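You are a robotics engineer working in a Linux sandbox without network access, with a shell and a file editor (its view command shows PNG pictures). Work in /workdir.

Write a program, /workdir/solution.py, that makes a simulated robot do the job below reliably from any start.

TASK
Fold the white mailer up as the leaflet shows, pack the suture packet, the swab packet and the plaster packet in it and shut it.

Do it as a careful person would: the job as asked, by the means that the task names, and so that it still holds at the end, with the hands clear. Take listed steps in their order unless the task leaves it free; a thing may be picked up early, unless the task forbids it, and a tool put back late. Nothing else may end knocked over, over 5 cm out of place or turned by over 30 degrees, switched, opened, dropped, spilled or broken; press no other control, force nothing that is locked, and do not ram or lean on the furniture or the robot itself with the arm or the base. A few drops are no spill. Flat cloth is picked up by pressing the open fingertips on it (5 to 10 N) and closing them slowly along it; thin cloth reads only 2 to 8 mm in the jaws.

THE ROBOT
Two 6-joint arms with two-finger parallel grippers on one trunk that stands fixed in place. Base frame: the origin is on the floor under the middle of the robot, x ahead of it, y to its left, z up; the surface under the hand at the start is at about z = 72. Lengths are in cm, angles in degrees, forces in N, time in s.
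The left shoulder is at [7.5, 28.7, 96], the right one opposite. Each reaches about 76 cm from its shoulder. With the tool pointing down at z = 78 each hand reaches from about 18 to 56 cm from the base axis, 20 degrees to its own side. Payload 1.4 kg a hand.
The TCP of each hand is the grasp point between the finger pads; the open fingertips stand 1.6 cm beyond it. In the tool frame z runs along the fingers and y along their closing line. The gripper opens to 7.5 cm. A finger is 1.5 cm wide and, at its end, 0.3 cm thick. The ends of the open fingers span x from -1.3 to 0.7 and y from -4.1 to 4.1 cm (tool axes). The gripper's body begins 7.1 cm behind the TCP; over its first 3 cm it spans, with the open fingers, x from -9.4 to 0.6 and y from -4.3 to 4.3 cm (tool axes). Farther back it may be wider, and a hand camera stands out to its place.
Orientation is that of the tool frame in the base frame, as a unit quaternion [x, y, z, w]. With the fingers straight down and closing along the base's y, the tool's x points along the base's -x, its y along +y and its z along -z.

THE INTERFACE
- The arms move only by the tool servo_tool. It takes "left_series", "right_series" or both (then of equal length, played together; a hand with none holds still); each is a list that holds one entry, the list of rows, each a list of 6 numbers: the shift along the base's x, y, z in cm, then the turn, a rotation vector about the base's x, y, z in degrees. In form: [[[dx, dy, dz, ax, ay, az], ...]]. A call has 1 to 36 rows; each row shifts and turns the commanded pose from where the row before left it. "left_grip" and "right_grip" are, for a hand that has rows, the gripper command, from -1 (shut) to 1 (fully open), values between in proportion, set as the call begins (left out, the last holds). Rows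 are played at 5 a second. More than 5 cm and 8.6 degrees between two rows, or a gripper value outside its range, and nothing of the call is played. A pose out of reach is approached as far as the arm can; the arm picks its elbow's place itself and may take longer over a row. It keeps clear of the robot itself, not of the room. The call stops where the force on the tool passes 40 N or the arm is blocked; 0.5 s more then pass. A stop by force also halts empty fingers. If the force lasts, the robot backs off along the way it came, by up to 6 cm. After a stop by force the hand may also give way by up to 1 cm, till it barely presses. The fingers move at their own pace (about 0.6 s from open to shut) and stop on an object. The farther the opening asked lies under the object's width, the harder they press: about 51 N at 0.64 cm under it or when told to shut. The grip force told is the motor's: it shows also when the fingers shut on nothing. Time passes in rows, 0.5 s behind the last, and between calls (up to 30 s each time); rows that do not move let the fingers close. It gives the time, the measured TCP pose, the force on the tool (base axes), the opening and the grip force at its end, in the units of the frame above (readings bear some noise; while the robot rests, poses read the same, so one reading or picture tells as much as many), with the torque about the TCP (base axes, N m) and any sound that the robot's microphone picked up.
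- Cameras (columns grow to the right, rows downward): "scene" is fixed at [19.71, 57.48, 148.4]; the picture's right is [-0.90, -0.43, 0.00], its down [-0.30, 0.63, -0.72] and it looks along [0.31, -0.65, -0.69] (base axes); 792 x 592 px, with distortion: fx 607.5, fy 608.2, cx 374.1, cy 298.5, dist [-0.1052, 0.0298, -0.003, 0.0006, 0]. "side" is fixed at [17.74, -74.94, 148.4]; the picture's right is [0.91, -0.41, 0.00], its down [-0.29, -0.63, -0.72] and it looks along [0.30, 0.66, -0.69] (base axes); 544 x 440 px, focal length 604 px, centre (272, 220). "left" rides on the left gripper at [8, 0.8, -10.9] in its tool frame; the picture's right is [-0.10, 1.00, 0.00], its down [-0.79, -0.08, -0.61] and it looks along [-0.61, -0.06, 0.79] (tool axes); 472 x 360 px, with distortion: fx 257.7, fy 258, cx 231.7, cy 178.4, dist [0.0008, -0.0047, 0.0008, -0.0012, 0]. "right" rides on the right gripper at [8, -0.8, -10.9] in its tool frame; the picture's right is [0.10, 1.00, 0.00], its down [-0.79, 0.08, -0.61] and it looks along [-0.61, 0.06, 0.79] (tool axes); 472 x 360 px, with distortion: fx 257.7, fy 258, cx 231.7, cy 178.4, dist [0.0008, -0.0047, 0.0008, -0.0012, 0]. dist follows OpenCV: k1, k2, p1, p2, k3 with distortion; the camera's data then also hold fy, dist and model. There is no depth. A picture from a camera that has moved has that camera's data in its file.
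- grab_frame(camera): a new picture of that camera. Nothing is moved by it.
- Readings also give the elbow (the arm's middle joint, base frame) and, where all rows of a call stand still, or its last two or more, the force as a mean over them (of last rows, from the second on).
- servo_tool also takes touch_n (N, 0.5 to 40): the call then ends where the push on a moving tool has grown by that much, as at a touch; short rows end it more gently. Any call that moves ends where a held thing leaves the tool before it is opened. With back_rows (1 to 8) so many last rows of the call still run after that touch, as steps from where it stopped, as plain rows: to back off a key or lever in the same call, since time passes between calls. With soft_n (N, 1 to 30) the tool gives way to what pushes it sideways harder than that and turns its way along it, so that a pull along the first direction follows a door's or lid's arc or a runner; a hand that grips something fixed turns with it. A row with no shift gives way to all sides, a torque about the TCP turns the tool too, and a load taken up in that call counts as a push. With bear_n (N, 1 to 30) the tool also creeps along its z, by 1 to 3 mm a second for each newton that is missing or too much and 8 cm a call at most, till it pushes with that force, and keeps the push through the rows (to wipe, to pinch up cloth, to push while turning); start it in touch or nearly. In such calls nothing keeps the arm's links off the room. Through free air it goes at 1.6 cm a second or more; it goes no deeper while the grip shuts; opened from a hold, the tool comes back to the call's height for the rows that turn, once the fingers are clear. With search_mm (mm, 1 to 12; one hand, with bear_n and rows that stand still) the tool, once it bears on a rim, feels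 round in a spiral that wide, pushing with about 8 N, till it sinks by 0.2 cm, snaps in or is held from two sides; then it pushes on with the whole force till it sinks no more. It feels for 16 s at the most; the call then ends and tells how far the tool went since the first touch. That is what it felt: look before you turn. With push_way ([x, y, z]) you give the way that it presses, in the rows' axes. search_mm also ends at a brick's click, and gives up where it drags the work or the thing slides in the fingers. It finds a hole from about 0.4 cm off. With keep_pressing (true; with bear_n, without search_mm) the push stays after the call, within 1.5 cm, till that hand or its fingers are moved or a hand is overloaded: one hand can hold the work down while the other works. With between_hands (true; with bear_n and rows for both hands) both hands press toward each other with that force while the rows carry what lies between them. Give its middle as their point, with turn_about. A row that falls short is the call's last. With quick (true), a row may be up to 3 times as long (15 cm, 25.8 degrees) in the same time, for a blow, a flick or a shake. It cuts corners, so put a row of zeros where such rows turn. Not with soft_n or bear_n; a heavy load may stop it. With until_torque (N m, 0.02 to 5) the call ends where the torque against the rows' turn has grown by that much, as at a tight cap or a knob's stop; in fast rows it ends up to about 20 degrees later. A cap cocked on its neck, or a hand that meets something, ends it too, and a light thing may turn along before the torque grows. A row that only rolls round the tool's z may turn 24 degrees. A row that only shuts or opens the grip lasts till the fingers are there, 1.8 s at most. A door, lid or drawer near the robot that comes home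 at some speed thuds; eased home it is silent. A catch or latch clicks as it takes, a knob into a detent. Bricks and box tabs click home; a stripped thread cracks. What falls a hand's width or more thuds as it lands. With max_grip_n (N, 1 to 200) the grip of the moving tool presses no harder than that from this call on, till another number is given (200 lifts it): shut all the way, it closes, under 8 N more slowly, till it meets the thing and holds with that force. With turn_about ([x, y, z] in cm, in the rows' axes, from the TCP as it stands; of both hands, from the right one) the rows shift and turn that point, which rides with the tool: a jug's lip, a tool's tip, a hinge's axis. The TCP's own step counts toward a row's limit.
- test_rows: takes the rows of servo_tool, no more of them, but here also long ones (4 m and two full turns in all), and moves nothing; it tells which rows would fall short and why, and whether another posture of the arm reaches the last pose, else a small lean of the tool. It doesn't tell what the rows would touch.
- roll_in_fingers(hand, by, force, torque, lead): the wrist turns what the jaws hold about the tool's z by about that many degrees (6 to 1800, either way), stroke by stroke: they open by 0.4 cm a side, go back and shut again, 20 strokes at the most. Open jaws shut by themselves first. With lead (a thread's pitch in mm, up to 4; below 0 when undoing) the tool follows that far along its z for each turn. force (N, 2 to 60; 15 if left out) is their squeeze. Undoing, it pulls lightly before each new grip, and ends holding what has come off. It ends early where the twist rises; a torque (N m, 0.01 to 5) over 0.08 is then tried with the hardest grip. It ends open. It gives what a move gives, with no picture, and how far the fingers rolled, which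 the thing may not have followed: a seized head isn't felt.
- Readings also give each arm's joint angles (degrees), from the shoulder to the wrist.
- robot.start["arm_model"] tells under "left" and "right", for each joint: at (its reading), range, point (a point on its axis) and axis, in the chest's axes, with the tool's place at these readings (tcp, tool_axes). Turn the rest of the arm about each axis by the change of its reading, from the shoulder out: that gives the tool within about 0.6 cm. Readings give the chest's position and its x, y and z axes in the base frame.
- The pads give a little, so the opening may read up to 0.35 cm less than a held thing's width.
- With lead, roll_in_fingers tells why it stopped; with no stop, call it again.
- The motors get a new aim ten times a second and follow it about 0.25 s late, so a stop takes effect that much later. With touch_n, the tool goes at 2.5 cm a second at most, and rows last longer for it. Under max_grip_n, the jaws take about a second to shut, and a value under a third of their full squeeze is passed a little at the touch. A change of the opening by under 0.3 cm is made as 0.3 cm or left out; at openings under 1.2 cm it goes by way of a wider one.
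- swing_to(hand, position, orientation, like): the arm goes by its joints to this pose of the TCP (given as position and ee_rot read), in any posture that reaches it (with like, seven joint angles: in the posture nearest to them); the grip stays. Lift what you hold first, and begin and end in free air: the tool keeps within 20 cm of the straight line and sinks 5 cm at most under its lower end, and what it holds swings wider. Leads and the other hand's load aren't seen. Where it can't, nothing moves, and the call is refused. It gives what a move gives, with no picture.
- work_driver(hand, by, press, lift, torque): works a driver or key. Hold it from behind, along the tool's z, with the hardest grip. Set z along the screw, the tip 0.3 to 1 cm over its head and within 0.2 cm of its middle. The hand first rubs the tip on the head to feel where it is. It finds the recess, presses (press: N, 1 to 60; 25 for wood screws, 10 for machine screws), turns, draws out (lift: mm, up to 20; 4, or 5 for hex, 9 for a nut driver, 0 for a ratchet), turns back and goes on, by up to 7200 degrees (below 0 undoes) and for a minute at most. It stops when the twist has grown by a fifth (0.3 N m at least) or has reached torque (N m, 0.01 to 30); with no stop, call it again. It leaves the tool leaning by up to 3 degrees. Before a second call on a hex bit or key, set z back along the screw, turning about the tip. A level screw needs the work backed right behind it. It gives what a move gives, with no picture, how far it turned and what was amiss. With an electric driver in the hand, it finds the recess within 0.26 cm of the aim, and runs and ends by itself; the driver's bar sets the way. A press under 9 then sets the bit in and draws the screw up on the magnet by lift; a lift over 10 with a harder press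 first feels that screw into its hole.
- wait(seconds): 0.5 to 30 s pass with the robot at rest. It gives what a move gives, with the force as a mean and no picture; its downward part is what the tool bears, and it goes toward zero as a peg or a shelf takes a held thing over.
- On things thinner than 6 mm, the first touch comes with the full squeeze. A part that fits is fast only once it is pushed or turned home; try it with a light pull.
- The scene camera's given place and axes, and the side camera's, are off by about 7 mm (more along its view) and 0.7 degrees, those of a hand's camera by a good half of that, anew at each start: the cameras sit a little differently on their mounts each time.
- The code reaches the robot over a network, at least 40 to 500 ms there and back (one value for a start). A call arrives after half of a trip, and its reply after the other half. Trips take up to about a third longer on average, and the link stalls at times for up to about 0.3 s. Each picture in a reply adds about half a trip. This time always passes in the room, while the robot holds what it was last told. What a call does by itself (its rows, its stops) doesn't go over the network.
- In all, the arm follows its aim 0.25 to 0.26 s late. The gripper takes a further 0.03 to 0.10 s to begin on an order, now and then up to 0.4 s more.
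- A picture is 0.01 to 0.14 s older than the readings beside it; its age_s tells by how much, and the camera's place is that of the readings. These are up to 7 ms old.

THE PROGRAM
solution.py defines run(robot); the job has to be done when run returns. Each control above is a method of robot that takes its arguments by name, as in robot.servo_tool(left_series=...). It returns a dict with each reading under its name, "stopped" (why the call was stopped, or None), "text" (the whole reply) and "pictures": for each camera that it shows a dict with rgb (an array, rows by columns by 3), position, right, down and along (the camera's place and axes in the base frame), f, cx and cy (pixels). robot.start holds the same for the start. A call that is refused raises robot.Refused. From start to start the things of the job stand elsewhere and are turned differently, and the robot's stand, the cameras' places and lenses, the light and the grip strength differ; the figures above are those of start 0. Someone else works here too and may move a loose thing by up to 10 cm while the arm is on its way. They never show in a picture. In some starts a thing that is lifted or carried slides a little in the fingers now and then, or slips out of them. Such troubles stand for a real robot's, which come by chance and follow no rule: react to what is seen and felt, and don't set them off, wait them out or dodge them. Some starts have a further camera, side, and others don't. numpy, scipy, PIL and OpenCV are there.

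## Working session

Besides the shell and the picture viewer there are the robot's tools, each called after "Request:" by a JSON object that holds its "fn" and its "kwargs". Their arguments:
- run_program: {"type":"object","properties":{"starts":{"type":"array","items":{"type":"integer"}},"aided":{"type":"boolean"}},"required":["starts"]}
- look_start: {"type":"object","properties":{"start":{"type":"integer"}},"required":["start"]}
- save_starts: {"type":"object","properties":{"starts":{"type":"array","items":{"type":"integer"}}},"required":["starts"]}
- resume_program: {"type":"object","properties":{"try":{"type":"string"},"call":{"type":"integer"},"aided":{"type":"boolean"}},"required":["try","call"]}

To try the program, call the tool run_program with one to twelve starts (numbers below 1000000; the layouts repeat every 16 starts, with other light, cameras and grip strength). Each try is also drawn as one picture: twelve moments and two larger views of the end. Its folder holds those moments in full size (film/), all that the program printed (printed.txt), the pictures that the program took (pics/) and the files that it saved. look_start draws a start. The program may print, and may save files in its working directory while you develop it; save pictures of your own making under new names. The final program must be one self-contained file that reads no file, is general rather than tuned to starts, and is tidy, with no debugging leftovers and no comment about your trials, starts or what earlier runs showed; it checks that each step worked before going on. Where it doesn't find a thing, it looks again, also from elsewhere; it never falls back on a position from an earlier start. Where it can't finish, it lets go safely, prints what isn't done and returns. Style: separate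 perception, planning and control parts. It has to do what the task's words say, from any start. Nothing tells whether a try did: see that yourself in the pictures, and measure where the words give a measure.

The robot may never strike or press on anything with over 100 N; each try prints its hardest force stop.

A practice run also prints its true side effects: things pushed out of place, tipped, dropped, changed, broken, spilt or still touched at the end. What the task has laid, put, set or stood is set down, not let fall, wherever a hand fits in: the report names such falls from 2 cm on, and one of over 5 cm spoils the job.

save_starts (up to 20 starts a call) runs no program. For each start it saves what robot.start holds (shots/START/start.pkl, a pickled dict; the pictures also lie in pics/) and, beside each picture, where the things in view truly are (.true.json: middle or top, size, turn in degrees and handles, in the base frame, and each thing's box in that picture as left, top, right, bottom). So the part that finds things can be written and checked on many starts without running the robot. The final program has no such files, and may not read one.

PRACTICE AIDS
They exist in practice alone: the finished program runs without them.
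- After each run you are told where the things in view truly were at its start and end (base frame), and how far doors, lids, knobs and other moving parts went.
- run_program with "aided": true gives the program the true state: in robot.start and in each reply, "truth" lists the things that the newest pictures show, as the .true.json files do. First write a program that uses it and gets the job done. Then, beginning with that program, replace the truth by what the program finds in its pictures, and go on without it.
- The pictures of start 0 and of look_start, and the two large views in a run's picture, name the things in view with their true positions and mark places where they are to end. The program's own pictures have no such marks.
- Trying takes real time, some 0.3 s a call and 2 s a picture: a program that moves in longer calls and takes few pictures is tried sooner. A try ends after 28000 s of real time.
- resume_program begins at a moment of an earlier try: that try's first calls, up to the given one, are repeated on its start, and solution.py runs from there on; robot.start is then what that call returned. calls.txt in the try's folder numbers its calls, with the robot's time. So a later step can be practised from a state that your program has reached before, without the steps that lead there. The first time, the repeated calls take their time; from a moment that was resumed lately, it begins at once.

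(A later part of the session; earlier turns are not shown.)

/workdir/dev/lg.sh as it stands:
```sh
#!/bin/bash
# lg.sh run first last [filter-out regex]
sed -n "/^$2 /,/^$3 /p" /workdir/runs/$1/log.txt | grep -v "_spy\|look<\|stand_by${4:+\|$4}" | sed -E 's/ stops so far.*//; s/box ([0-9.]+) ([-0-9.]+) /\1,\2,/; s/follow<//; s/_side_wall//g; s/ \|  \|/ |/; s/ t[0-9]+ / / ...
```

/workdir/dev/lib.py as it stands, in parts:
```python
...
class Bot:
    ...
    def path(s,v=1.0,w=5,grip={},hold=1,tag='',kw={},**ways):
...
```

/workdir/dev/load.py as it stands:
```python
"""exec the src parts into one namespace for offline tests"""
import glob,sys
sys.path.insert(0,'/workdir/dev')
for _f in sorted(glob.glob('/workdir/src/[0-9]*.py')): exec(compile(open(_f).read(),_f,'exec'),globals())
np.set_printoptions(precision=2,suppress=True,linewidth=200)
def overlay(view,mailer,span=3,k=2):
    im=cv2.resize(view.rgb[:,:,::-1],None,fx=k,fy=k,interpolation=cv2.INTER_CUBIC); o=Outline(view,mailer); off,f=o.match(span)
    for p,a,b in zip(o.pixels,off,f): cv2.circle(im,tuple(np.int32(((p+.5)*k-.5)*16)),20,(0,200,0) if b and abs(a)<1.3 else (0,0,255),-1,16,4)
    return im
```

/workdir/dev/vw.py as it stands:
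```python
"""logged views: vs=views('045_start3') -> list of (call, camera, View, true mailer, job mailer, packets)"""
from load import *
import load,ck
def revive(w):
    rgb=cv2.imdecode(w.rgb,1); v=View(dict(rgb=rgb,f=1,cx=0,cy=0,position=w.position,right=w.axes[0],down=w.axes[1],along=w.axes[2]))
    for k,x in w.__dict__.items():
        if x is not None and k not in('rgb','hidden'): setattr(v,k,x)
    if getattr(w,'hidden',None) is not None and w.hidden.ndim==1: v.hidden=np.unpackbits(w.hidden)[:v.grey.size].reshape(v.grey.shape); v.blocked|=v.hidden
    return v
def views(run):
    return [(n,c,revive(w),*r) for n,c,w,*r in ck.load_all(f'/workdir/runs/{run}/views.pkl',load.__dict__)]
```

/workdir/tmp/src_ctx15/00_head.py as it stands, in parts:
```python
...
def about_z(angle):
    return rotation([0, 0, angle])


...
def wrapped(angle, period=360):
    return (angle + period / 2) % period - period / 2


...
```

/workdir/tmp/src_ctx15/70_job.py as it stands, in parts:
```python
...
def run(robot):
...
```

View /workdir/tmp/m.png

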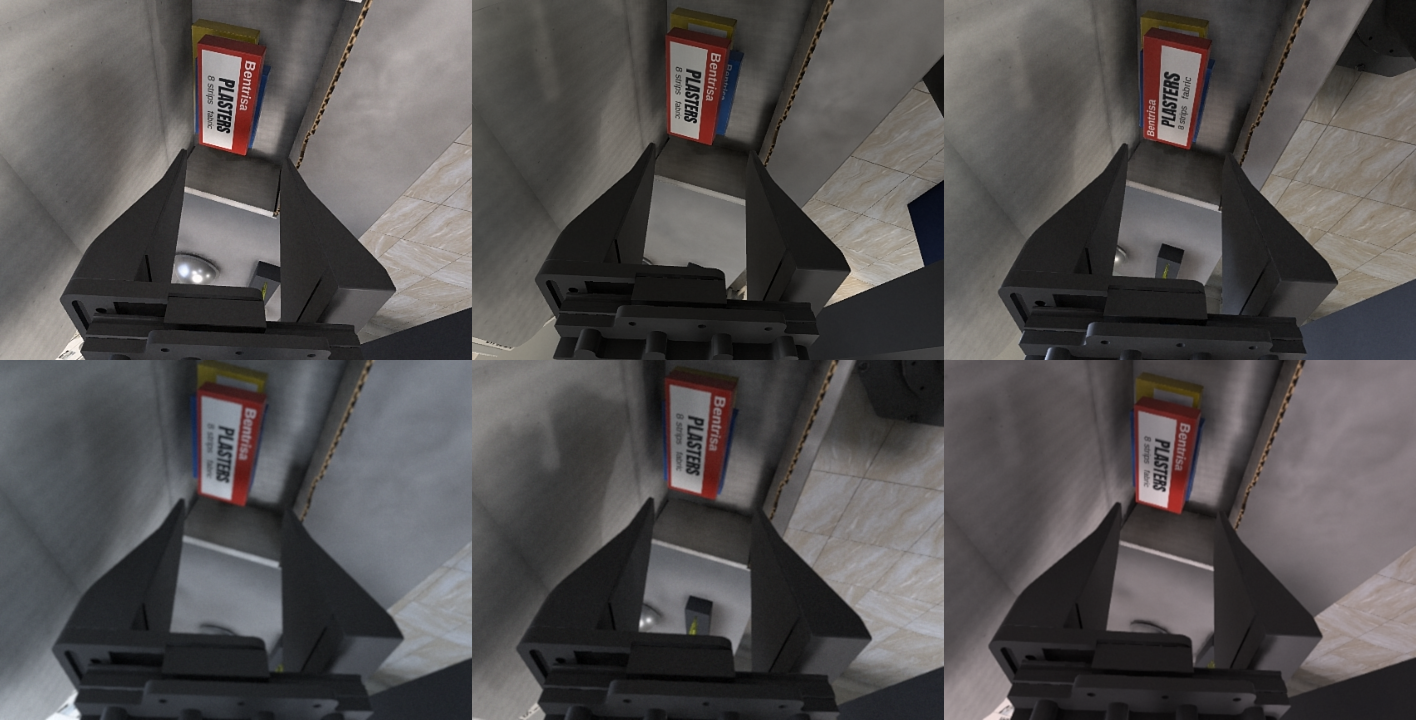

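```bash
cd /workdir; for r in 053_start33 053_start40 053_start46 053_start38; do n=$(grep -m1 "swing<lower_lid" runs/$r/log.txt | cut -d' ' -f1); [ -n "$n" ] && { echo $r; W=120 dev/lg.sh $r $((n-1)) $((n+16)) 'look<\|let_go\|swing' | head -15; }; done; W=140 dev/lg.sh 053_start43 515 516; grep -c . runs/053_start43/log.txt; grep -o " [LR]\(out\|top\|in\)=[0-9]*" runs/053_start43/log.txt | tail -22 | tr -d '\n'
```

```text
053_start33
528 pin 43.5,0.1,-2 | r [0.9 8.6 6.7] F[2 -5 -18] op1.3 g5
530 approach 43.5,0.1,-2 | l [-0.7 -1.6 20.4] F[3 -3 1] op5.8
531 lower_lid 43.5,0.1,-2 | lid=23 tuck=108 | l [-1.9 -1.1 13.4] F[-3 2 -4] op5.8
532 lower_lid 43.5,0.1,-2 | lid=30 tuck=112 | l [-2.6 -1.2 12.2] F[-4 4 -4] op5.4
533 lower_lid 43.5,0.1,-2 | tuck=117 | l [-2.8 -1.1 11.4] F[-4 3 -4] op5.0
534 lower_lid 43.5,0.1,-2 | lid=34 tuck=124 | l [-2.6 -1.2 10.7] F[-4 1 -5] op4.5 g2
535 lower_lid 43.5,0.1,-2 | lid=41 tuck=128 | l [-2.8 -1.3 9.6] F[-2 0 -4] op4.3 g3
536 lower_lid 43.5,0.1,-2 | lid=61 tuck=124 | l [-4. -1.2 7.8] F[-2 2 -5] op4.3 g4
537 lower_lid 43.5,0.1,-2 | lid=66 | l [-4.2 -1.2 7.4] F[1 -1 -7] op4.3 g4
538 lower_lid 43.5,0.1,-2 | l [-4.2 -1.1 7.3] F[2 -1 -7] op4.3 g3
539 lower_lid 43.5,0.1,-2 | lid=74 tuck=103 | l [0.2 -1.1 7.7] F[-5 2 -3] op5.5 g3
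540 lower_lid 43.5,0.1,-2 | lid=80 tuck=98 | l [0.4 -1.1 7.1] F[4 -3 -3] op7.0
543 press_lid_home 43.1,0.1,-2 | lid=91 tuck=88 | l [0.4 -1.1 6.2] F[-2 -1 -15] op7.0
544 press_lid_home 43.1,0.1,-2 | l [0.1 -1.3 16.4] F[1 -1 2] op7.0
053_start40
596 pin 43.2,-5.7,-1 | Rtop=86 | r [0.5 8.4 6.8] F[0 -1 -17] op1.4 g8
598 approach 43.2,-5.7,-1 | l [-0.7 -1.1 20.7] F[2 -3 0] op5.7
599 lower_lid 43.2,-5.7,-1 | lid=23 tuck=98 | l [-1.7 -1.2 14.5] F[3 0 -4] op5.8 g1
600 lower_lid 43.2,-5.7,-1 | lid=29 tuck=108 | l [-2. -1.3 13.3] F[2 0 -4] op5.4
601 lower_lid 43.2,-5.7,-1 | lid=40 tuck=116 | l [-3.5 -0.9 10.7] F[-2 3 -3] op5.0 g1
602 lower_lid 43.2,-5.7,-1 | tuck=123 | l [-3.2 -0.9 10.2] F[-3 4 -4] op4.5 g2
603 lower_lid 43.2,-5.7,-1 | lid=48 tuck=129 | l [-3.2 -1. 9.2] F[-3 2 -3] op4.3 g2
604 lower_lid 43.2,-5.7,-1 | lid=53 | l [-3.6 -1. 8.4] F[-2 3 -5] op4.3 g3
605 lower_lid 43.2,-5.7,-1 | lid=60 | l [-3.8 -1. 7.8] F[1 0 -8] op4.3 g3
606 lower_lid 43.2,-5.7,-1 | l [-3.9 -1. 7.7] F[1 1 -7] op4.3 g3
607 lower_lid 43.2,-5.7,-1 | lid=68 tuck=112 | l [0.3 -1.1 8.3] F[-2 3 -4] op5.4 g3
608 lower_lid 43.2,-5.7,-1 | lid=80 tuck=98 Lwing=89 | l [0.3 -1.1 7.2] F[3 -4 -3] op7.0
611 press_lid_home 43.1,-5.7,-2 | lid=83 | l [0.3 -1.1 6.9] F[-1 1 -18] op7.0
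612 press_lid_home 43.1,-5.7,-2 | tuck=94 | l [0.1 -1.4 16.9] F[6 -5 1] op7.0
053_start46
634 pin 42.8,0.1,-3 | r [0.7 8.8 6.7] F[1 -4 -18] op1.3 g6
636 approach 42.8,0.1,-3 | l [0.3 -2.7 20. ] F[4 -3 2] op5.8
637 lower_lid 42.8,0.1,-3 | lid=21 tuck=103 | l [-2.5 -0.8 13.6] F[2 -1 -2] op5.8
638 lower_lid 42.8,0.1,-3 | lid=28 tuck=108 | l [-3.1 -0.8 12.4] F[-4 4 -3] op5.4
639 lower_lid 42.8,0.1,-3 | lid=30 tuck=114 | l [-3. -0.8 11.8] F[-3 2 -4] op5.0
640 lower_lid 42.8,0.1,-3 | lid=34 tuck=122 | l [-2.9 -0.9 10.9] F[-3 2 -4] op4.7 g1
641 lower_lid 42.8,0.1,-3 | lid=41 tuck=127 | l [-3.1 -0.9 9.9] F[-2 2 -5] op4.3 g2
642 lower_lid 42.8,0.1,-3 | lid=53 tuck=124 | l [-3.8 -0.8 8.6] F[-1 3 -6] op4.3 g3
643 lower_lid 42.8,0.1,-3 | lid=66 tuck=120 | l [-4.3 -0.7 7.5] F[3 -1 -7] op4.3 g3
644 lower_lid 42.8,0.1,-3 | lid=68 | l [-4.4 -0.7 7.4] F[3 0 -7] op4.3 g3
645 lower_lid 42.8,0.1,-3 | lid=74 tuck=102 | l [-0.1 -0.9 7.9] F[-6 2 -2] op5.5 g1
646 lower_lid 42.8,0.1,-3 | lid=83 tuck=96 Lwing=89 | l [-0.2 -0.7 7. ] F[2 -3 -3] op7.1
649 press_lid_home 42.5,0.1,-5 | lid=91 tuck=88 | l [-0.3 -0.8 6.2] F[-1 -1 -15] op7.1
650 press_lid_home 42.5,0.1,-5 | l [-0.3 -1.3 16.6] F[1 0 2] op7.1
515 let_go_of 42.8,-0.0,-4 | lid=65 | r [1.7 16.2 11.6] F[0 1 2] op2.0
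758
 Ltop=69 Lin=87 Ltop=74 Lin=96 Lout=90 Ltop=71 Lin=103 Ltop=69 Lin=111 Ltop=81 Lin=99 Rtop=86 Rin=94 Rtop=89 Rin=92 Rin=89 Rtop=94 Rin=86 Rtop=92 Rin=89 Rtop=89 Rin=92
```

```bash
cd /workdir; python3 - <<'E'
import sys; sys.path.insert(0,'/workdir/dev')
from vw import *
for run,n0 in(('053_start43',439),('053_start40',533),('053_start33',465),('053_start46',543),('053_start35',502),('053_start38',726)):
  last=None
  for v in views(run):
    T=v[3]
    if n0<=v[0]<n0+95:
        s=str([(k[:3],(about_z(-T.yaw)@(np.array(t['centre'])-T.origin)).round(1).tolist(),round(wrapped(t['yaw']-T.yaw-90,180)),t['tilt']) for k,t in v[5].items() if v[0]-t['n']<2])
        if s!=last and s!='[]' and v[1]!=1: print(run[-2:],v[0],v[7],s)
        last=s
E
W=130 dev/lg.sh 053_start40 537 575 'look<\|make_room\|^cal\|swing' | cut -c1-125
```

```text
43 439 look_inside [('sut', [2.4, 0.4, 1.1], 1, 0), ('swa', [2.2, 0.6, 2.7], 0, 0), ('pla', [1.8, -0.9, 4.3], 1, 0)]
40 533 look_inside [('sut', [2.2, -0.4, 1.1], -3, 0), ('swa', [1.7, -0.2, 2.7], -1, 0), ('pla', [1.1, -0.7, 4.3], -1, 0)]
33 465 look_inside [('sut', [2.7, 0.6, 1.1], 1, 0), ('swa', [1.6, 0.9, 2.7], 0, 0), ('pla', [1.4, -0.2, 4.3], 1, 0)]
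46 543 look_inside [('sut', [2.5, 1.1, 1.1], -1, 0), ('swa', [2.0, 1.4, 2.7], 0, 0), ('pla', [1.7, 0.9, 4.3], 0, 0)]
35 502 look_inside [('sut', [1.2, 0.0, 1.1], 0, 0), ('swa', [0.3, 0.3, 2.7], -1, 0), ('pla', [0.6, -0.3, 4.3], -1, 0)]
38 726 look_inside [('sut', [1.0, 0.2, 1.1], 1, 0), ('swa', [0.4, 0.8, 2.7], -2, 0), ('pla', [-0.0, -0.4, 4.3], -1, 0)]
38 782 run [('sut', [1.1, -0.1, 1.1], 2, 0), ('swa', [0.4, 0.6, 2.7], -1, 0), ('pla', [0.2, -0.6, 4.3], 0, 0)]
537 SEEN 2v 2.1s 0.82/722 d 0.08 0.43 0.3 
537 MARK shutting the lid
537 MARK folding a wing in
539 approach 41.9,-0.1,-1 | r [5.6 11.1 20.2] F[6 -3 2] op5.0
540 hold_lid 41.9,-0.1,-1 | r [5.8 1.5 18.2] F[5 -3 2] op5.0
541 grip<hold_lid 42.1,0.0,-1 | tuck=4 | r [5.9 1.4 18.3] F[5 -5 0] op0.2 g52
542 hold_lid 42.1,0.0,-1 | r [5.8 1.4 18.3] F[-1 0 -10] op0.2 g52
544 push_along 42.1,0.0,-1 | Lwing=76 | l [1.5 10. 11.3] F[-3 -2 2] op0.0
545 push_along 42.2,0.0,-2 T7 | lid=4 tuck=6 Lwing=172 | l [5.2 5.4 11.4] F[5 -2 -2] op0.0
546 push_along 42.2,0.0,-2 T7 | Lwing=93 | l [6.1 18. 11.2] F[-4 -1 1] op0.0
547 push_along 42.2,0.0,-2 T7 | l [1.2 21.3 13.8] F[-4 0 1] op0.0
549 let_go_of_lid 42.2,0.0,-2 T6 | r [6.4 1.3 18.2] F[1 -1 -1] op0.2 g52
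550 grip<let_go_of_lid 42.1,0.0,-2 | lid=-1 tuck=0 | r [6.3 1.3 18.2] F[2 -1 1] op4.5
551 let_go_of_lid 42.1,0.0,-2 | r [5.9 15.4 20.4] F[-5 2 -2] op4.5
555 SEEN 2v 3.3s 0.79/698 d -0.05 0.23 0.4 
555 MARK folding a wing in
557 approach 42.1,0.0,-2 | l [5.6 11.7 20.1] F[7 -4 2] op5.0
558 hold_lid 42.1,0.0,-2 | l [5.5 2.5 18.5] F[-1 0 -1] op5.0
559 grip<hold_lid 43.8,-0.3,-2 T3 | l [4.4 2.4 17.9] F[4 -2 1] op0.2 g52
560 hold_lid 42.8,0.0,-1 | back=90 | l [5. 2.2 17.2] F[3 -1 -3] op0.2 g52
562 push_along 42.6,0.1,-2 | tuck=-2 Rwing=76 | r [1.5 9.7 11.4] F[-3 -2 3] op0.0
563 push_along 42.7,0.0,-2 T4 | lid=3 tuck=1 Rwing=172 | r [4.9 4.8 11.2] F[6 -2 -1] op0.0
564 push_along 42.7,0.0,-2 | lid=-0 Rwing=94 | r [5.6 17.8 11.9] F[-4 0 2] op0.0
565 push_along 42.7,0.0,-2 | r [1.5 20.6 13.9] F[-5 0 1] op0.0
567 let_go_of_lid 42.7,0.0,-2 | l [5.2 2.3 17.2] F[0 1 0] op0.2 g52
568 grip<let_go_of_lid 42.7,0.0,-2 | l [4.6 2.6 16.1] F[-5 2 0] op4.5
569 let_go_of_lid 42.7,0.0,-2 | l [5. 16.4 20.1] F[-4 1 0] op4.5
573 SEEN 2v 4.0s 0.75/705 d -0.04 0.19 0.5 
573 MARK folding the tuck flap
575 approach 42.7,0.0,-2 | r [1. 9.6 7.1] F[3 -2 -3] op1.2
```

```bash
cd /workdir; W=130 dev/lg.sh 053_start40 575 596 'look<\|make_room\|^cal' | cut -c1-125; ls runs/053_start43/pics | tail -12 | tr '\n' ' '; cat runs/053_start43/printed.txt | tail -8; python3 - <<'E'
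import sys; sys.path.insert(0,'/workdir/dev')
from vw import *
ims=[]
for run,ns in(('053_start43',(498,499,520,521)),('053_start40',(592,593,614,615))):
  V=[v for v in views(run) if ns[0]-1<=v[0]<=ns[1]+1 or ns[2]-1<=v[0]<=ns[3]+1]
  print([(v[0],v[1]) for v in V])
  ims+=[v[2].rgb[...,::-1] for v in V if v[1] in(1,-1)][:4]
cv2.imwrite('/workdir/tmp/m.png',np.vstack([np.hstack(ims[i:i+4]) for i in range(0,len(ims),4)]))
E
```

```text
575 approach 42.7,0.0,-2 | r [1. 9.6 7.1] F[3 -2 -3] op1.2
576 pin 42.8,0.1,-2 | Rtop=83 Rin=98 | r [0.9 8.3 6.8] F[3 -5 -20] op1.3 g8
577 swing<hold_lid 42.8,0.2,-2 | l [5.2 15.2 20.1] F[6 -2 2] op5.0
578 approach 42.8,0.2,-2 | l [5.2 11.5 20.3] F[7 -3 2] op5.0
579 hold_lid 42.8,0.2,-2 | l [5.3 2.2 18.4] F[2 -2 0] op5.0
580 grip<hold_lid 42.8,0.2,-1 | l [5.5 2. 17.8] F[0 -2 -1] op0.2 g52
581 hold_lid 42.8,0.2,-1 | l [5.4 2. 17.8] F[-2 2 -12] op0.2 g52
582 bend_tuck_flap 42.9,0.2,-2 | back=85 lid=-18 tuck=110 | l [8.3 2.1 15.9] F[1 -1 1] op0.2 g52
583 bend_tuck_flap 42.9,0.2,-2 | back=88 lid=-7 tuck=65 | l [6.1 2.2 17.3] F[1 0 0] op0.2 g52
584 bend_tuck_flap 42.9,0.2,-2 | back=91 lid=35 tuck=38 | l [-2.4 2.2 15. ] F[-1 -2 -6] op0.2 g52
585 let_go_of_lid 42.9,0.2,-2 | lid=13 tuck=58 | l [1.4 2.3 16.7] F[1 -1 0] op0.2 g52
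586 grip<let_go_of_lid 42.9,0.2,-2 | l [1.4 2. 16.8] F[0 0 3] op4.5
587 let_go_of_lid 42.9,0.2,-2 | l [-1.4 16. 17.4] F[-1 2 2] op4.5
588 swing<let_go_of_lid 42.9,0.2,-2 | l [-2.3 18.8 20.7] F[5 -1 2] op4.5
590 let_go_of 42.7,-6.9,-1 | Rin=95 | r [1.3 9. 11.1] F[1 2 3] op2.0 g5
593 SEEN 2v 43.0s 0.87/649 d -0.06 0.26 0.6 Lwing93+4 
594 swing<pin 43.1,-5.8,-2 | r [1.4 14.9 11.1] F[1 1 -2] op1.2
595 approach 43.1,-5.8,-2 | r [0.9 9.6 7.1] F[1 -2 -2] op1.2
596 pin 43.2,-5.7,-1 | Rtop=86 | r [0.5 8.4 6.8] F[0 -1 -17] op1.4 g8
688_right.json 688_right.png 698_left.json 698_left.png 699_right.json 699_right.png 709_left.json 709_left.png 710_right.json 710_right.png 713_scene.json 713_scene.png laying the mailer straight: the front wall is not between the fingers
laying the mailer straight: the front wall is not between the fingers
laying the mailer straight: the front wall is not between the fingers
laying the mailer straight: the front wall is not between the fingers
laying the mailer straight: the front wall is not between the fingers
laying the mailer straight: the front wall is not between the fingers
laying the mailer straight: the front wall is not between the fingers
GAVE UP dev time limit
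[(498, 1), (499, -1), (520, 1), (521, -1)]
[(592, 1), (593, -1), (614, 1), (615, -1)]
```

View /workdir/tmp/m.png

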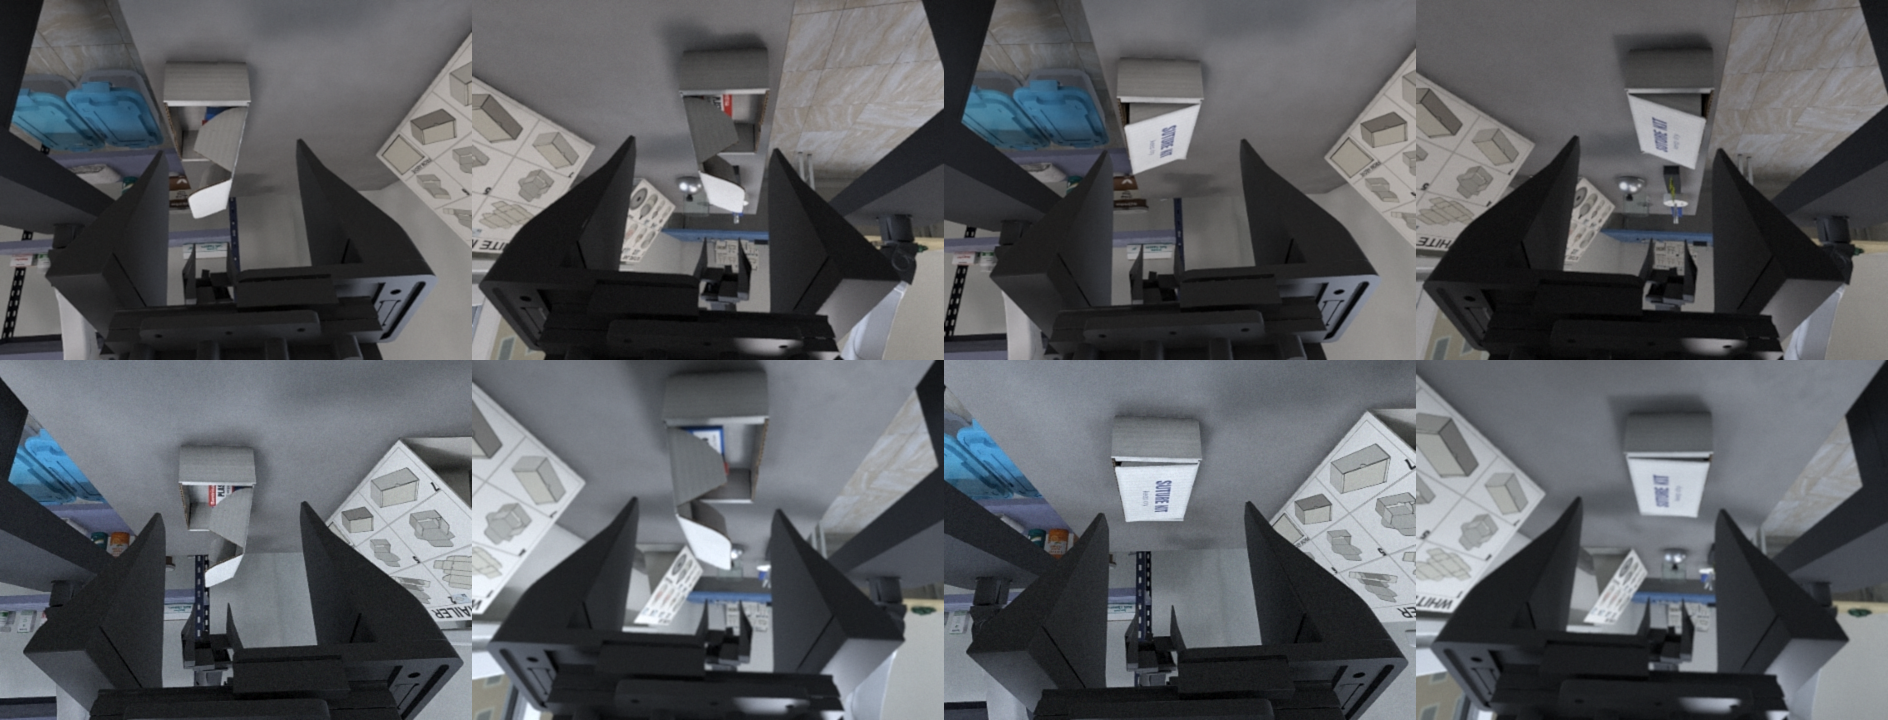

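```bash
cd /workdir; W=130 dev/lg.sh 053_start43 491 498 | cut -c1-125; for r in 33 35 46; do grep "let_go_of_side" runs/053_start$r/log.txt | grep -v swing | sed -E 's/ stops so far.*//; s/follow<//' | cut -c1-140; done; python3 - <<'E'
import sys; sys.path.insert(0,'/workdir/dev')
from vw import *
ims=[]
V=[v for v in views('053_start43') if 440<=v[0]<=499 and v[1] in(1,-1)]
print([(v[0],v[1]) for v in V])
for s in(1,-1): ims.append(np.hstack([cv2.resize(v[2].rgb[30:230,130:340,::-1],None,fx=1.6,fy=1.6) for v in V if v[1]==s]))
cv2.imwrite('/workdir/tmp/m.png',np.vstack(ims))
E
```

```text
491 let_go_of_lid 43.6,0.3,-5 | lid=14 tuck=57 | l [1.2 1.9 16.7] F[1 -1 1] op0.2 g52
492 grip<let_go_of_lid 43.6,0.3,-5 | l [1.3 1.9 16.9] F[1 0 4] op4.5
493 let_go_of_lid 43.6,0.3,-5 | l [-1.2 15.9 17.7] F[-2 2 2] op4.5
494 swing<let_go_of_lid 43.6,0.3,-5 | l [-2.2 18.6 20.8] F[4 0 2] op4.5
496 let_go_of 42.7,-0.2,-4 | Rin=89 | r [2. 15.9 11.5] F[0 1 2] op2.0
522 t1453 let_go_of_side_wall box 43.5 0.1 -2 | Rtop=95 Rin=85 | r [ 2.1 15.8 11.6] F[2 1 2] op2.0
541 t1498 let_go_of_side_wall box 43.1 0.1 -2 | lid=82 | r [ 1.9 15.9 11.3] F[1 2 3] op2.0
559 t1555 let_go_of_side_wall box 40.4 -0.8 7 | Rin=86 | r [ 2.  15.2 11.7] F[0 1 3] op2.0
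578 t1601 let_go_of_side_wall box 40.0 -0.8 7 |  | r [ 1.8 16.2 11.4] F[0 1 2] op2.0
628 t1678 let_go_of_side_wall box 42.7 0.0 -4 | tuck=58 | r [ 2.  15.9 11.1] F[1 2 3] op2.0
647 t1721 let_go_of_side_wall box 42.5 0.1 -4 |  | r [ 1.8 16.3 11.4] F[0 2 3] op2.0
[(442, 1), (443, -1), (460, 1), (461, -1), (478, 1), (479, -1), (498, 1), (499, -1)]
```

View /workdir/tmp/m.png

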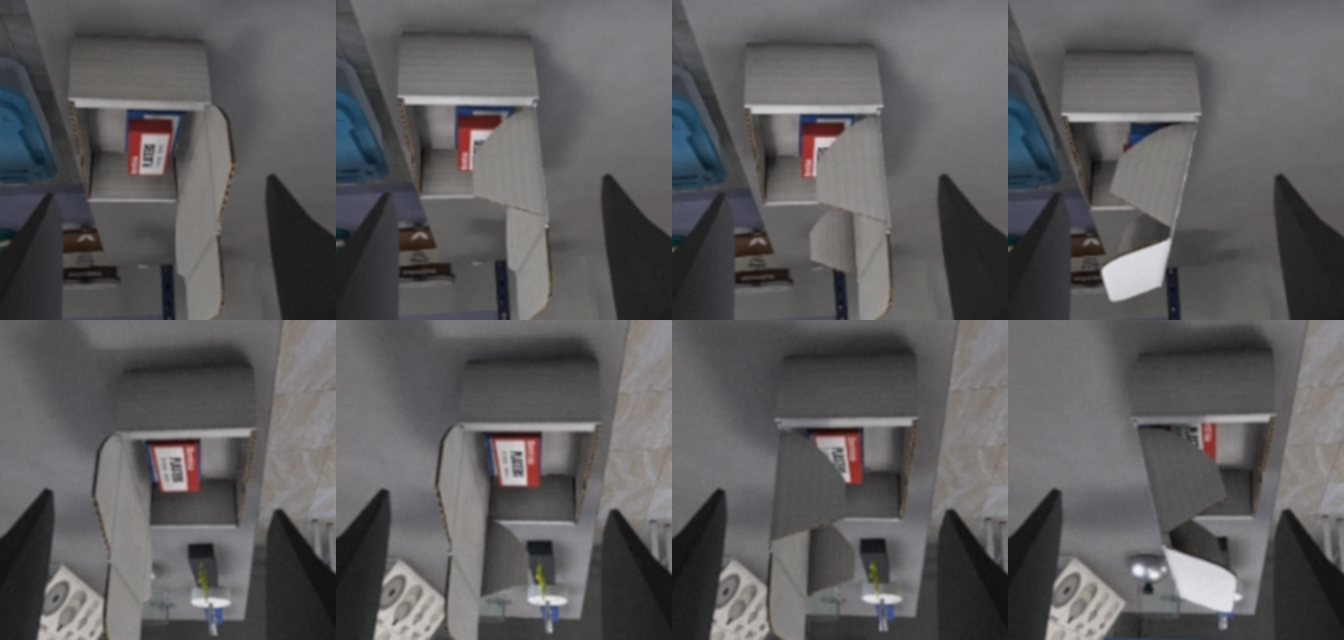

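```bash
cd /workdir; W=130 dev/lg.sh 053_start38 176 190 'look<' | cut -c1-130; echo; W=130 dev/lg.sh 053_start37 243 262 'look<' | cut -c1-130;  echo; W=130 dev/lg.sh 053_start38 762 778 'look<\|swing' | cut -c1-130
```

```text
176 swing<pinch_fold 38.2,0.3,0 | l [8.2 10.7 8.2] F[5 -4 0] op7.5
177 approach 38.2,0.3,0 | l [4.8 10.6 1.9] F[0 0 -2] op7.5
178 pinch_fold 38.2,0.3,0 | l [4.4 11. 0.6] F[1 0 -3] op7.4 STOP 10 force on the tool passed its limit at 40 N (the readings are f
179 back_off 38.2,0.3,0 | l [8.3 10.7 0.1] F[2 -1 -1] op7.5
180 back_off 38.1,0.3,0 | l [8.4 10.6 3.6] F[0 0 2] op7.5
181 back_off 38.1,0.3,0 | l [8.6 10.8 13.8] F[0 0 1] op7.5
183 unpin 38.1,0.3,0 | Rtop=-1 Rin=15 | r [-0.4 17.9 12.5] F[0 1 2] op7.5
184 TROUBLE stopped in row 10 force on the tool passed its limit at 40 N (the readings are from after the stop); the commanded pos
188 SEEN 2v 1.6s 0.98/617 d 0.08 0.09 -0.5 
188 MARK raising the back wall
189 swing<pin 38.1,0.3,0 | r [-0. 17.4 12.9] F[-1 0 -2] op7.5
190 approach 38.1,0.3,0 | r [-0.1 17.9 2.1] F[-1 1 -1] op7.5

243 approach 41.5,-0.2,1 | l [0.6 9.8 7.5] F[-3 0 2] op7.5
244 press_ears 41.5,-0.2,1 | front=81 back=52 | l [1.2 9.8 6.2] F[1 -1 -12] op7.5
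245 draw 41.6,-0.2,1 T5 | front=77 Lbe=73 | l [2.3 9.9 5.9] F[-2 -1 -17] op6.2
246 draw 35.2,-1.3,3 | back=0 Lbe=-0 Lout=0 Ltop=-4 Lin=4 | l [5.7 12.7 1.2] F[-3 -2 -8] op4.4 g1
247 draw 34.9,-1.3,2 T4 | back=4 | l [6. 12.7 1.2] F[0 -2 -9] op2.7
248 SEEN 1v 2.6s 0.34/260 d 6.64 0.92 -1.3 back4+56 WRONG LOST
249 lift_off_ears 35.1,-1.4,2 T15 | back=14 Lbe=22 Ltop=-2 Lin=13 | l [5.9 13.1 8.9] F[-2 0 2] op2.7
250 SEEN 1v 2.4s 0.69/307 d -0.08 0.10 -0.2 front76+18 back14-14 WRONG 
251 approach 35.1,-1.4,2 T15 | l [3.9 11.5 5.7] F[3 0 -2] op7.5
252 press_ears 35.0,-1.4,2 T13 | Lbe=18 | l [3.5 11.6 3. ] F[4 0 -16] op7.4
253 draw 34.2,-0.8,5 | back=0 Lfe=74 Lbe=-0 Lin=10 | l [2.7 12.1 1.4] F[-4 0 -3] op7.5
254 draw 31.6,-0.9,5 | back=2 Lin=6 | l [3.1 12.2 1.2] F[-3 0 -4] op5.2
255 draw 30.5,-2.1,2 T2 | Ltop=-4 | l [3.7 12.1 1.1] F[0 -3 -10] op2.2 g1
256 SEEN 1v 2.4s 0.39/268 d 4.92 0.43 0.0 back4+11 WRONG LOST
257 lift_off_ears 30.3,-2.4,1 T12 | back=12 Lbe=21 Ltop=-2 Lin=12 Rout=27 | l [3.5 12.6 9.3] F[-1 0 1] op1.6
258 SEEN 1v 2.3s 0.69/336 d -0.00 0.05 -0.3 back12-11 
260 lift_off_ears 30.3,-2.4,1 T12 | l [3.8 12.6 9.6] F[0 0 2] op1.6
261 let_go_of_ears 30.3,-2.4,1 T12 | l [-2.1 14. 11. ] F[-2 1 3] op1.6
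262 swing<let_go_of_ears 30.3,-2.4,1 T12 | l [-3.8 18.8 16.4] F[0 -1 2] op1.6

762 let_go_of_lid 41.1,0.1,0 | l [5.9 16.3 20.3] F[-2 1 0] op4.5
766 SEEN 2v 2.6s 0.84/717 d 0.03 -0.02 -0.5 
766 MARK folding the tuck flap
768 approach 41.1,0.1,0 | r [0.8 9.9 7.2] F[1 -2 -2] op1.2
769 pin 41.4,0.5,0 | Rtop=95 Rin=86 | r [0.7 8.6 6.7] F[3 -2 -17] op1.3 g8
771 approach 41.4,0.5,0 | l [5.4 11. 20.1] F[6 -2 2] op5.0
772 hold_lid 41.4,0.5,0 | l [5.6 1.3 18.4] F[6 -3 1] op5.0
773 grip<hold_lid 41.4,0.5,0 | l [5.8 1.3 18.3] F[7 -6 1] op0.2 g35
774 hold_lid 41.4,0.5,0 | l [5.7 1.4 18.3] F[4 -4 -8] op0.2 g35
775 bend_tuck_flap 41.4,0.5,0 | back=85 lid=-16 tuck=109 | l [8.5 1.4 16. ] F[1 0 1] op0.2 g34
776 bend_tuck_flap 41.4,0.6,-1 | back=89 lid=-7 tuck=64 | l [6.3 1.5 17.5] F[1 -1 0] op0.2 g35
777 bend_tuck_flap 41.4,0.6,-1 | back=91 lid=38 tuck=34 | l [-2.4 1.6 15. ] F[0 1 -4] op0.2 g35
778 let_go_of 41.4,0.5,-1 | r [1.9 16.1 11.8] F[1 1 2] op1.9
```

```bash
cd /workdir; for r in 33 34 35 36 37 38 39 40 43 45 46; do echo "$r: $(grep TROUBLE runs/053_start$r/log.txt | sed -E 's/TROUBLE //; s/stopped in row [0-9]+ //; s/ \(the.*//; s/; the comm.*//; s/the force on the tool passed its limit at //' | cut -c1-42 | awk '{k=$0; sub(/^[0-9]+ /,"",k); if(k!=p) printf "%s; ", $0; p=k}')"; done | cut -c1-420; grep -h "MARK" runs/053_start35/log.txt | awk '{printf "%s %s %s; ", $1,$3,$5}'; awk '{print $1,$2}' runs/053_start35/calls.txt | awk '$1==54||$1==100||$1==120||$1==150||$1==200||$1==450||$1==510||$1==580' | tr '\n' ';'
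```

```text
33: 294 (right hand): 40 N; 
34: 254 (left hand): 40 N; 343 (right hand): 48 N; 368 the left hand can't reach [46. 10. 81.; 384 the front wall is not between the fing; 
35: 256 (right hand): 40 N; 370 a hand fell short of its pose; 
36: 82 a hand fell short of its pose; 93 (right hand): the arm was blocked (hand; 105 the right hand can't reach [ 56. -19. ; 116 (right hand): the arm was blocked (han; 193 (right hand): the arm was blocked; 383 the walls don't come square; 
37: 263 the walls don't come square; 346 a hand fell short of its pose; 350 no hand reaches the front wall; 
38: 184 (left hand): 40 N; 350 (right hand): 46 N; 391 the walls don't come square; 512 (left hand): 40 N; 641 a hand fell short of its pose; 
39: 262 the left hand can't reach [41. 11. 73.; 278 the front wall is not between the fing; 
40: 299 the walls don't come square; 
43: 70 the swab packet is not in the fingers; 535 (left hand): the arm was blocked; 543 the front wall is not between the fing; 
45: 279 (right hand): 40 N; 397 the walls don't come square; 527 (right hand): 40 N; 
46: 59 the suture packet is not in the fingers; 99 (left hand): the arm was blocked (hand ; 138 (left hand): the arm was blocked; 337 (right hand): 44 N; 
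0 finding blank; 54 creasing inner; 54 laying mailer; 68 laying mailer; 93 laying mailer; 114 creasing inner; 125 raising back; 152 folding ears; 152 laying mailer; 183 folding ears; 204 locking side; 204 raising side; 260 locking side; 316 locking side; 316 raising side; 380 locking side; 380 laying mailer; 431 locking side; 450 packing suture; 468 packing swab; 486 packing plaster; 506 shutting lid; 506 folding wing; 524 folding wing; 542 folding tuck; 584 end ; 54 127.8;100 252.7;120 310.8;150 415.6;200 588.4;450 1236.4;510 1391.0;580 1607.5;
```

```bash
cd /workdir; grep -h "out of reach" runs/053_start3[5678]/log.txt | sed -E 's/approached as far as the arm can//' | cut -c1-260 | awk 'NR<=2||/stroke|squeeze|rows/' | head; sed -n '/^362 /,/^366 /p' runs/053_start35/log.txt | cut -c1-140; grep -h "rows [0-9]" runs/0[45]*/log.txt | head -3 | cut -c1-300; grep -B1 -A1 "^81 " runs/053_start47/calls.txt; grep -B1 -A1 "^82 " runs/053_start36/calls.txt
```

```text
364 t1006 follow<stroke_side_wall box 41.6 0.4 2 | front=84 | l [-2.3  9.6  0. ] F[ -1   0 -26] op0.9 g2 left hand out of reach, :row 5 (row 5: the arm would meet the robot's body; short by 0.3 cm and 1.0 degrees) stops so far:1, the hardest at 40 N
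366 t1009 follow<back_off box 41.6 0.4 2 |  | l [-2.8 10.9 -0.4] F[ -1  -2 -27] op3.4 left hand out of reach, :row 1 (row 1: the arm would meet the robot's body; short by 1.6 cm and 1.0 degrees) stops so far:1, the hardest at 40 N
421 t1163 follow<stroke_side_wall box 40.7 -0.1 0 | Ltop=77 Lin=104 | l [-1.9  9.5  0.7] F[ -1   1 -23] op0.9 g16 left hand out of reach, :row 5 (row 5: the arm would meet the robot's body; short by 1.6 cm and 3.0 degrees) stops so far:1, the hardest at 40 N
635 t1532 follow<stroke_side_wall box 40.6 0.1 1 | front=86 Ltop=79 Lin=102 | l [-1.8  9.8  1.1] F[  2  -1 -30] op0.9 g18 left hand out of reach, :row 5 (row 5: the arm would meet the robot's body; short by 0.4 cm and 1.0 degrees) stops so far:3, the hardest a
362 t1003 grip<squeeze box 41.6 0.4 2 | Ltop=75 | l [-1.7  9.1  1.4] F[-2  2  2] op1.9 stops so far:1, the hardest at 40 N
363 t1004 grip<squeeze box 41.6 0.4 2 | Lin=105 | l [-1.7  9.2  1.4] F[0 0 3] op0.9 g2 stops so far:1, the hardest at 40 N
364 t1006 follow<stroke_side_wall box 41.6 0.4 2 | front=84 | l [-2.3  9.6  0. ] F[ -1   0 -26] op0.9 g2 left hand out of reach, approached 
365 t1008 follow<back_off box 41.6 0.4 2 |  | l [-2.9 10.8 -0.3] F[ -1  -3 -28] op3.4 stops so far:1, the hardest at 40 N
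366 t1009 follow<back_off box 41.6 0.4 2 |  | l [-2.8 10.9 -0.4] F[ -1  -2 -27] op3.4 left hand out of reach, approached as far as the arm c
80 171.6 s servo_tool
81 172.4 s servo_tool
82 173.4 s servo_tool
81 181.1 s servo_tool
82 182.7 s servo_tool
83 183.8 s servo_tool
```

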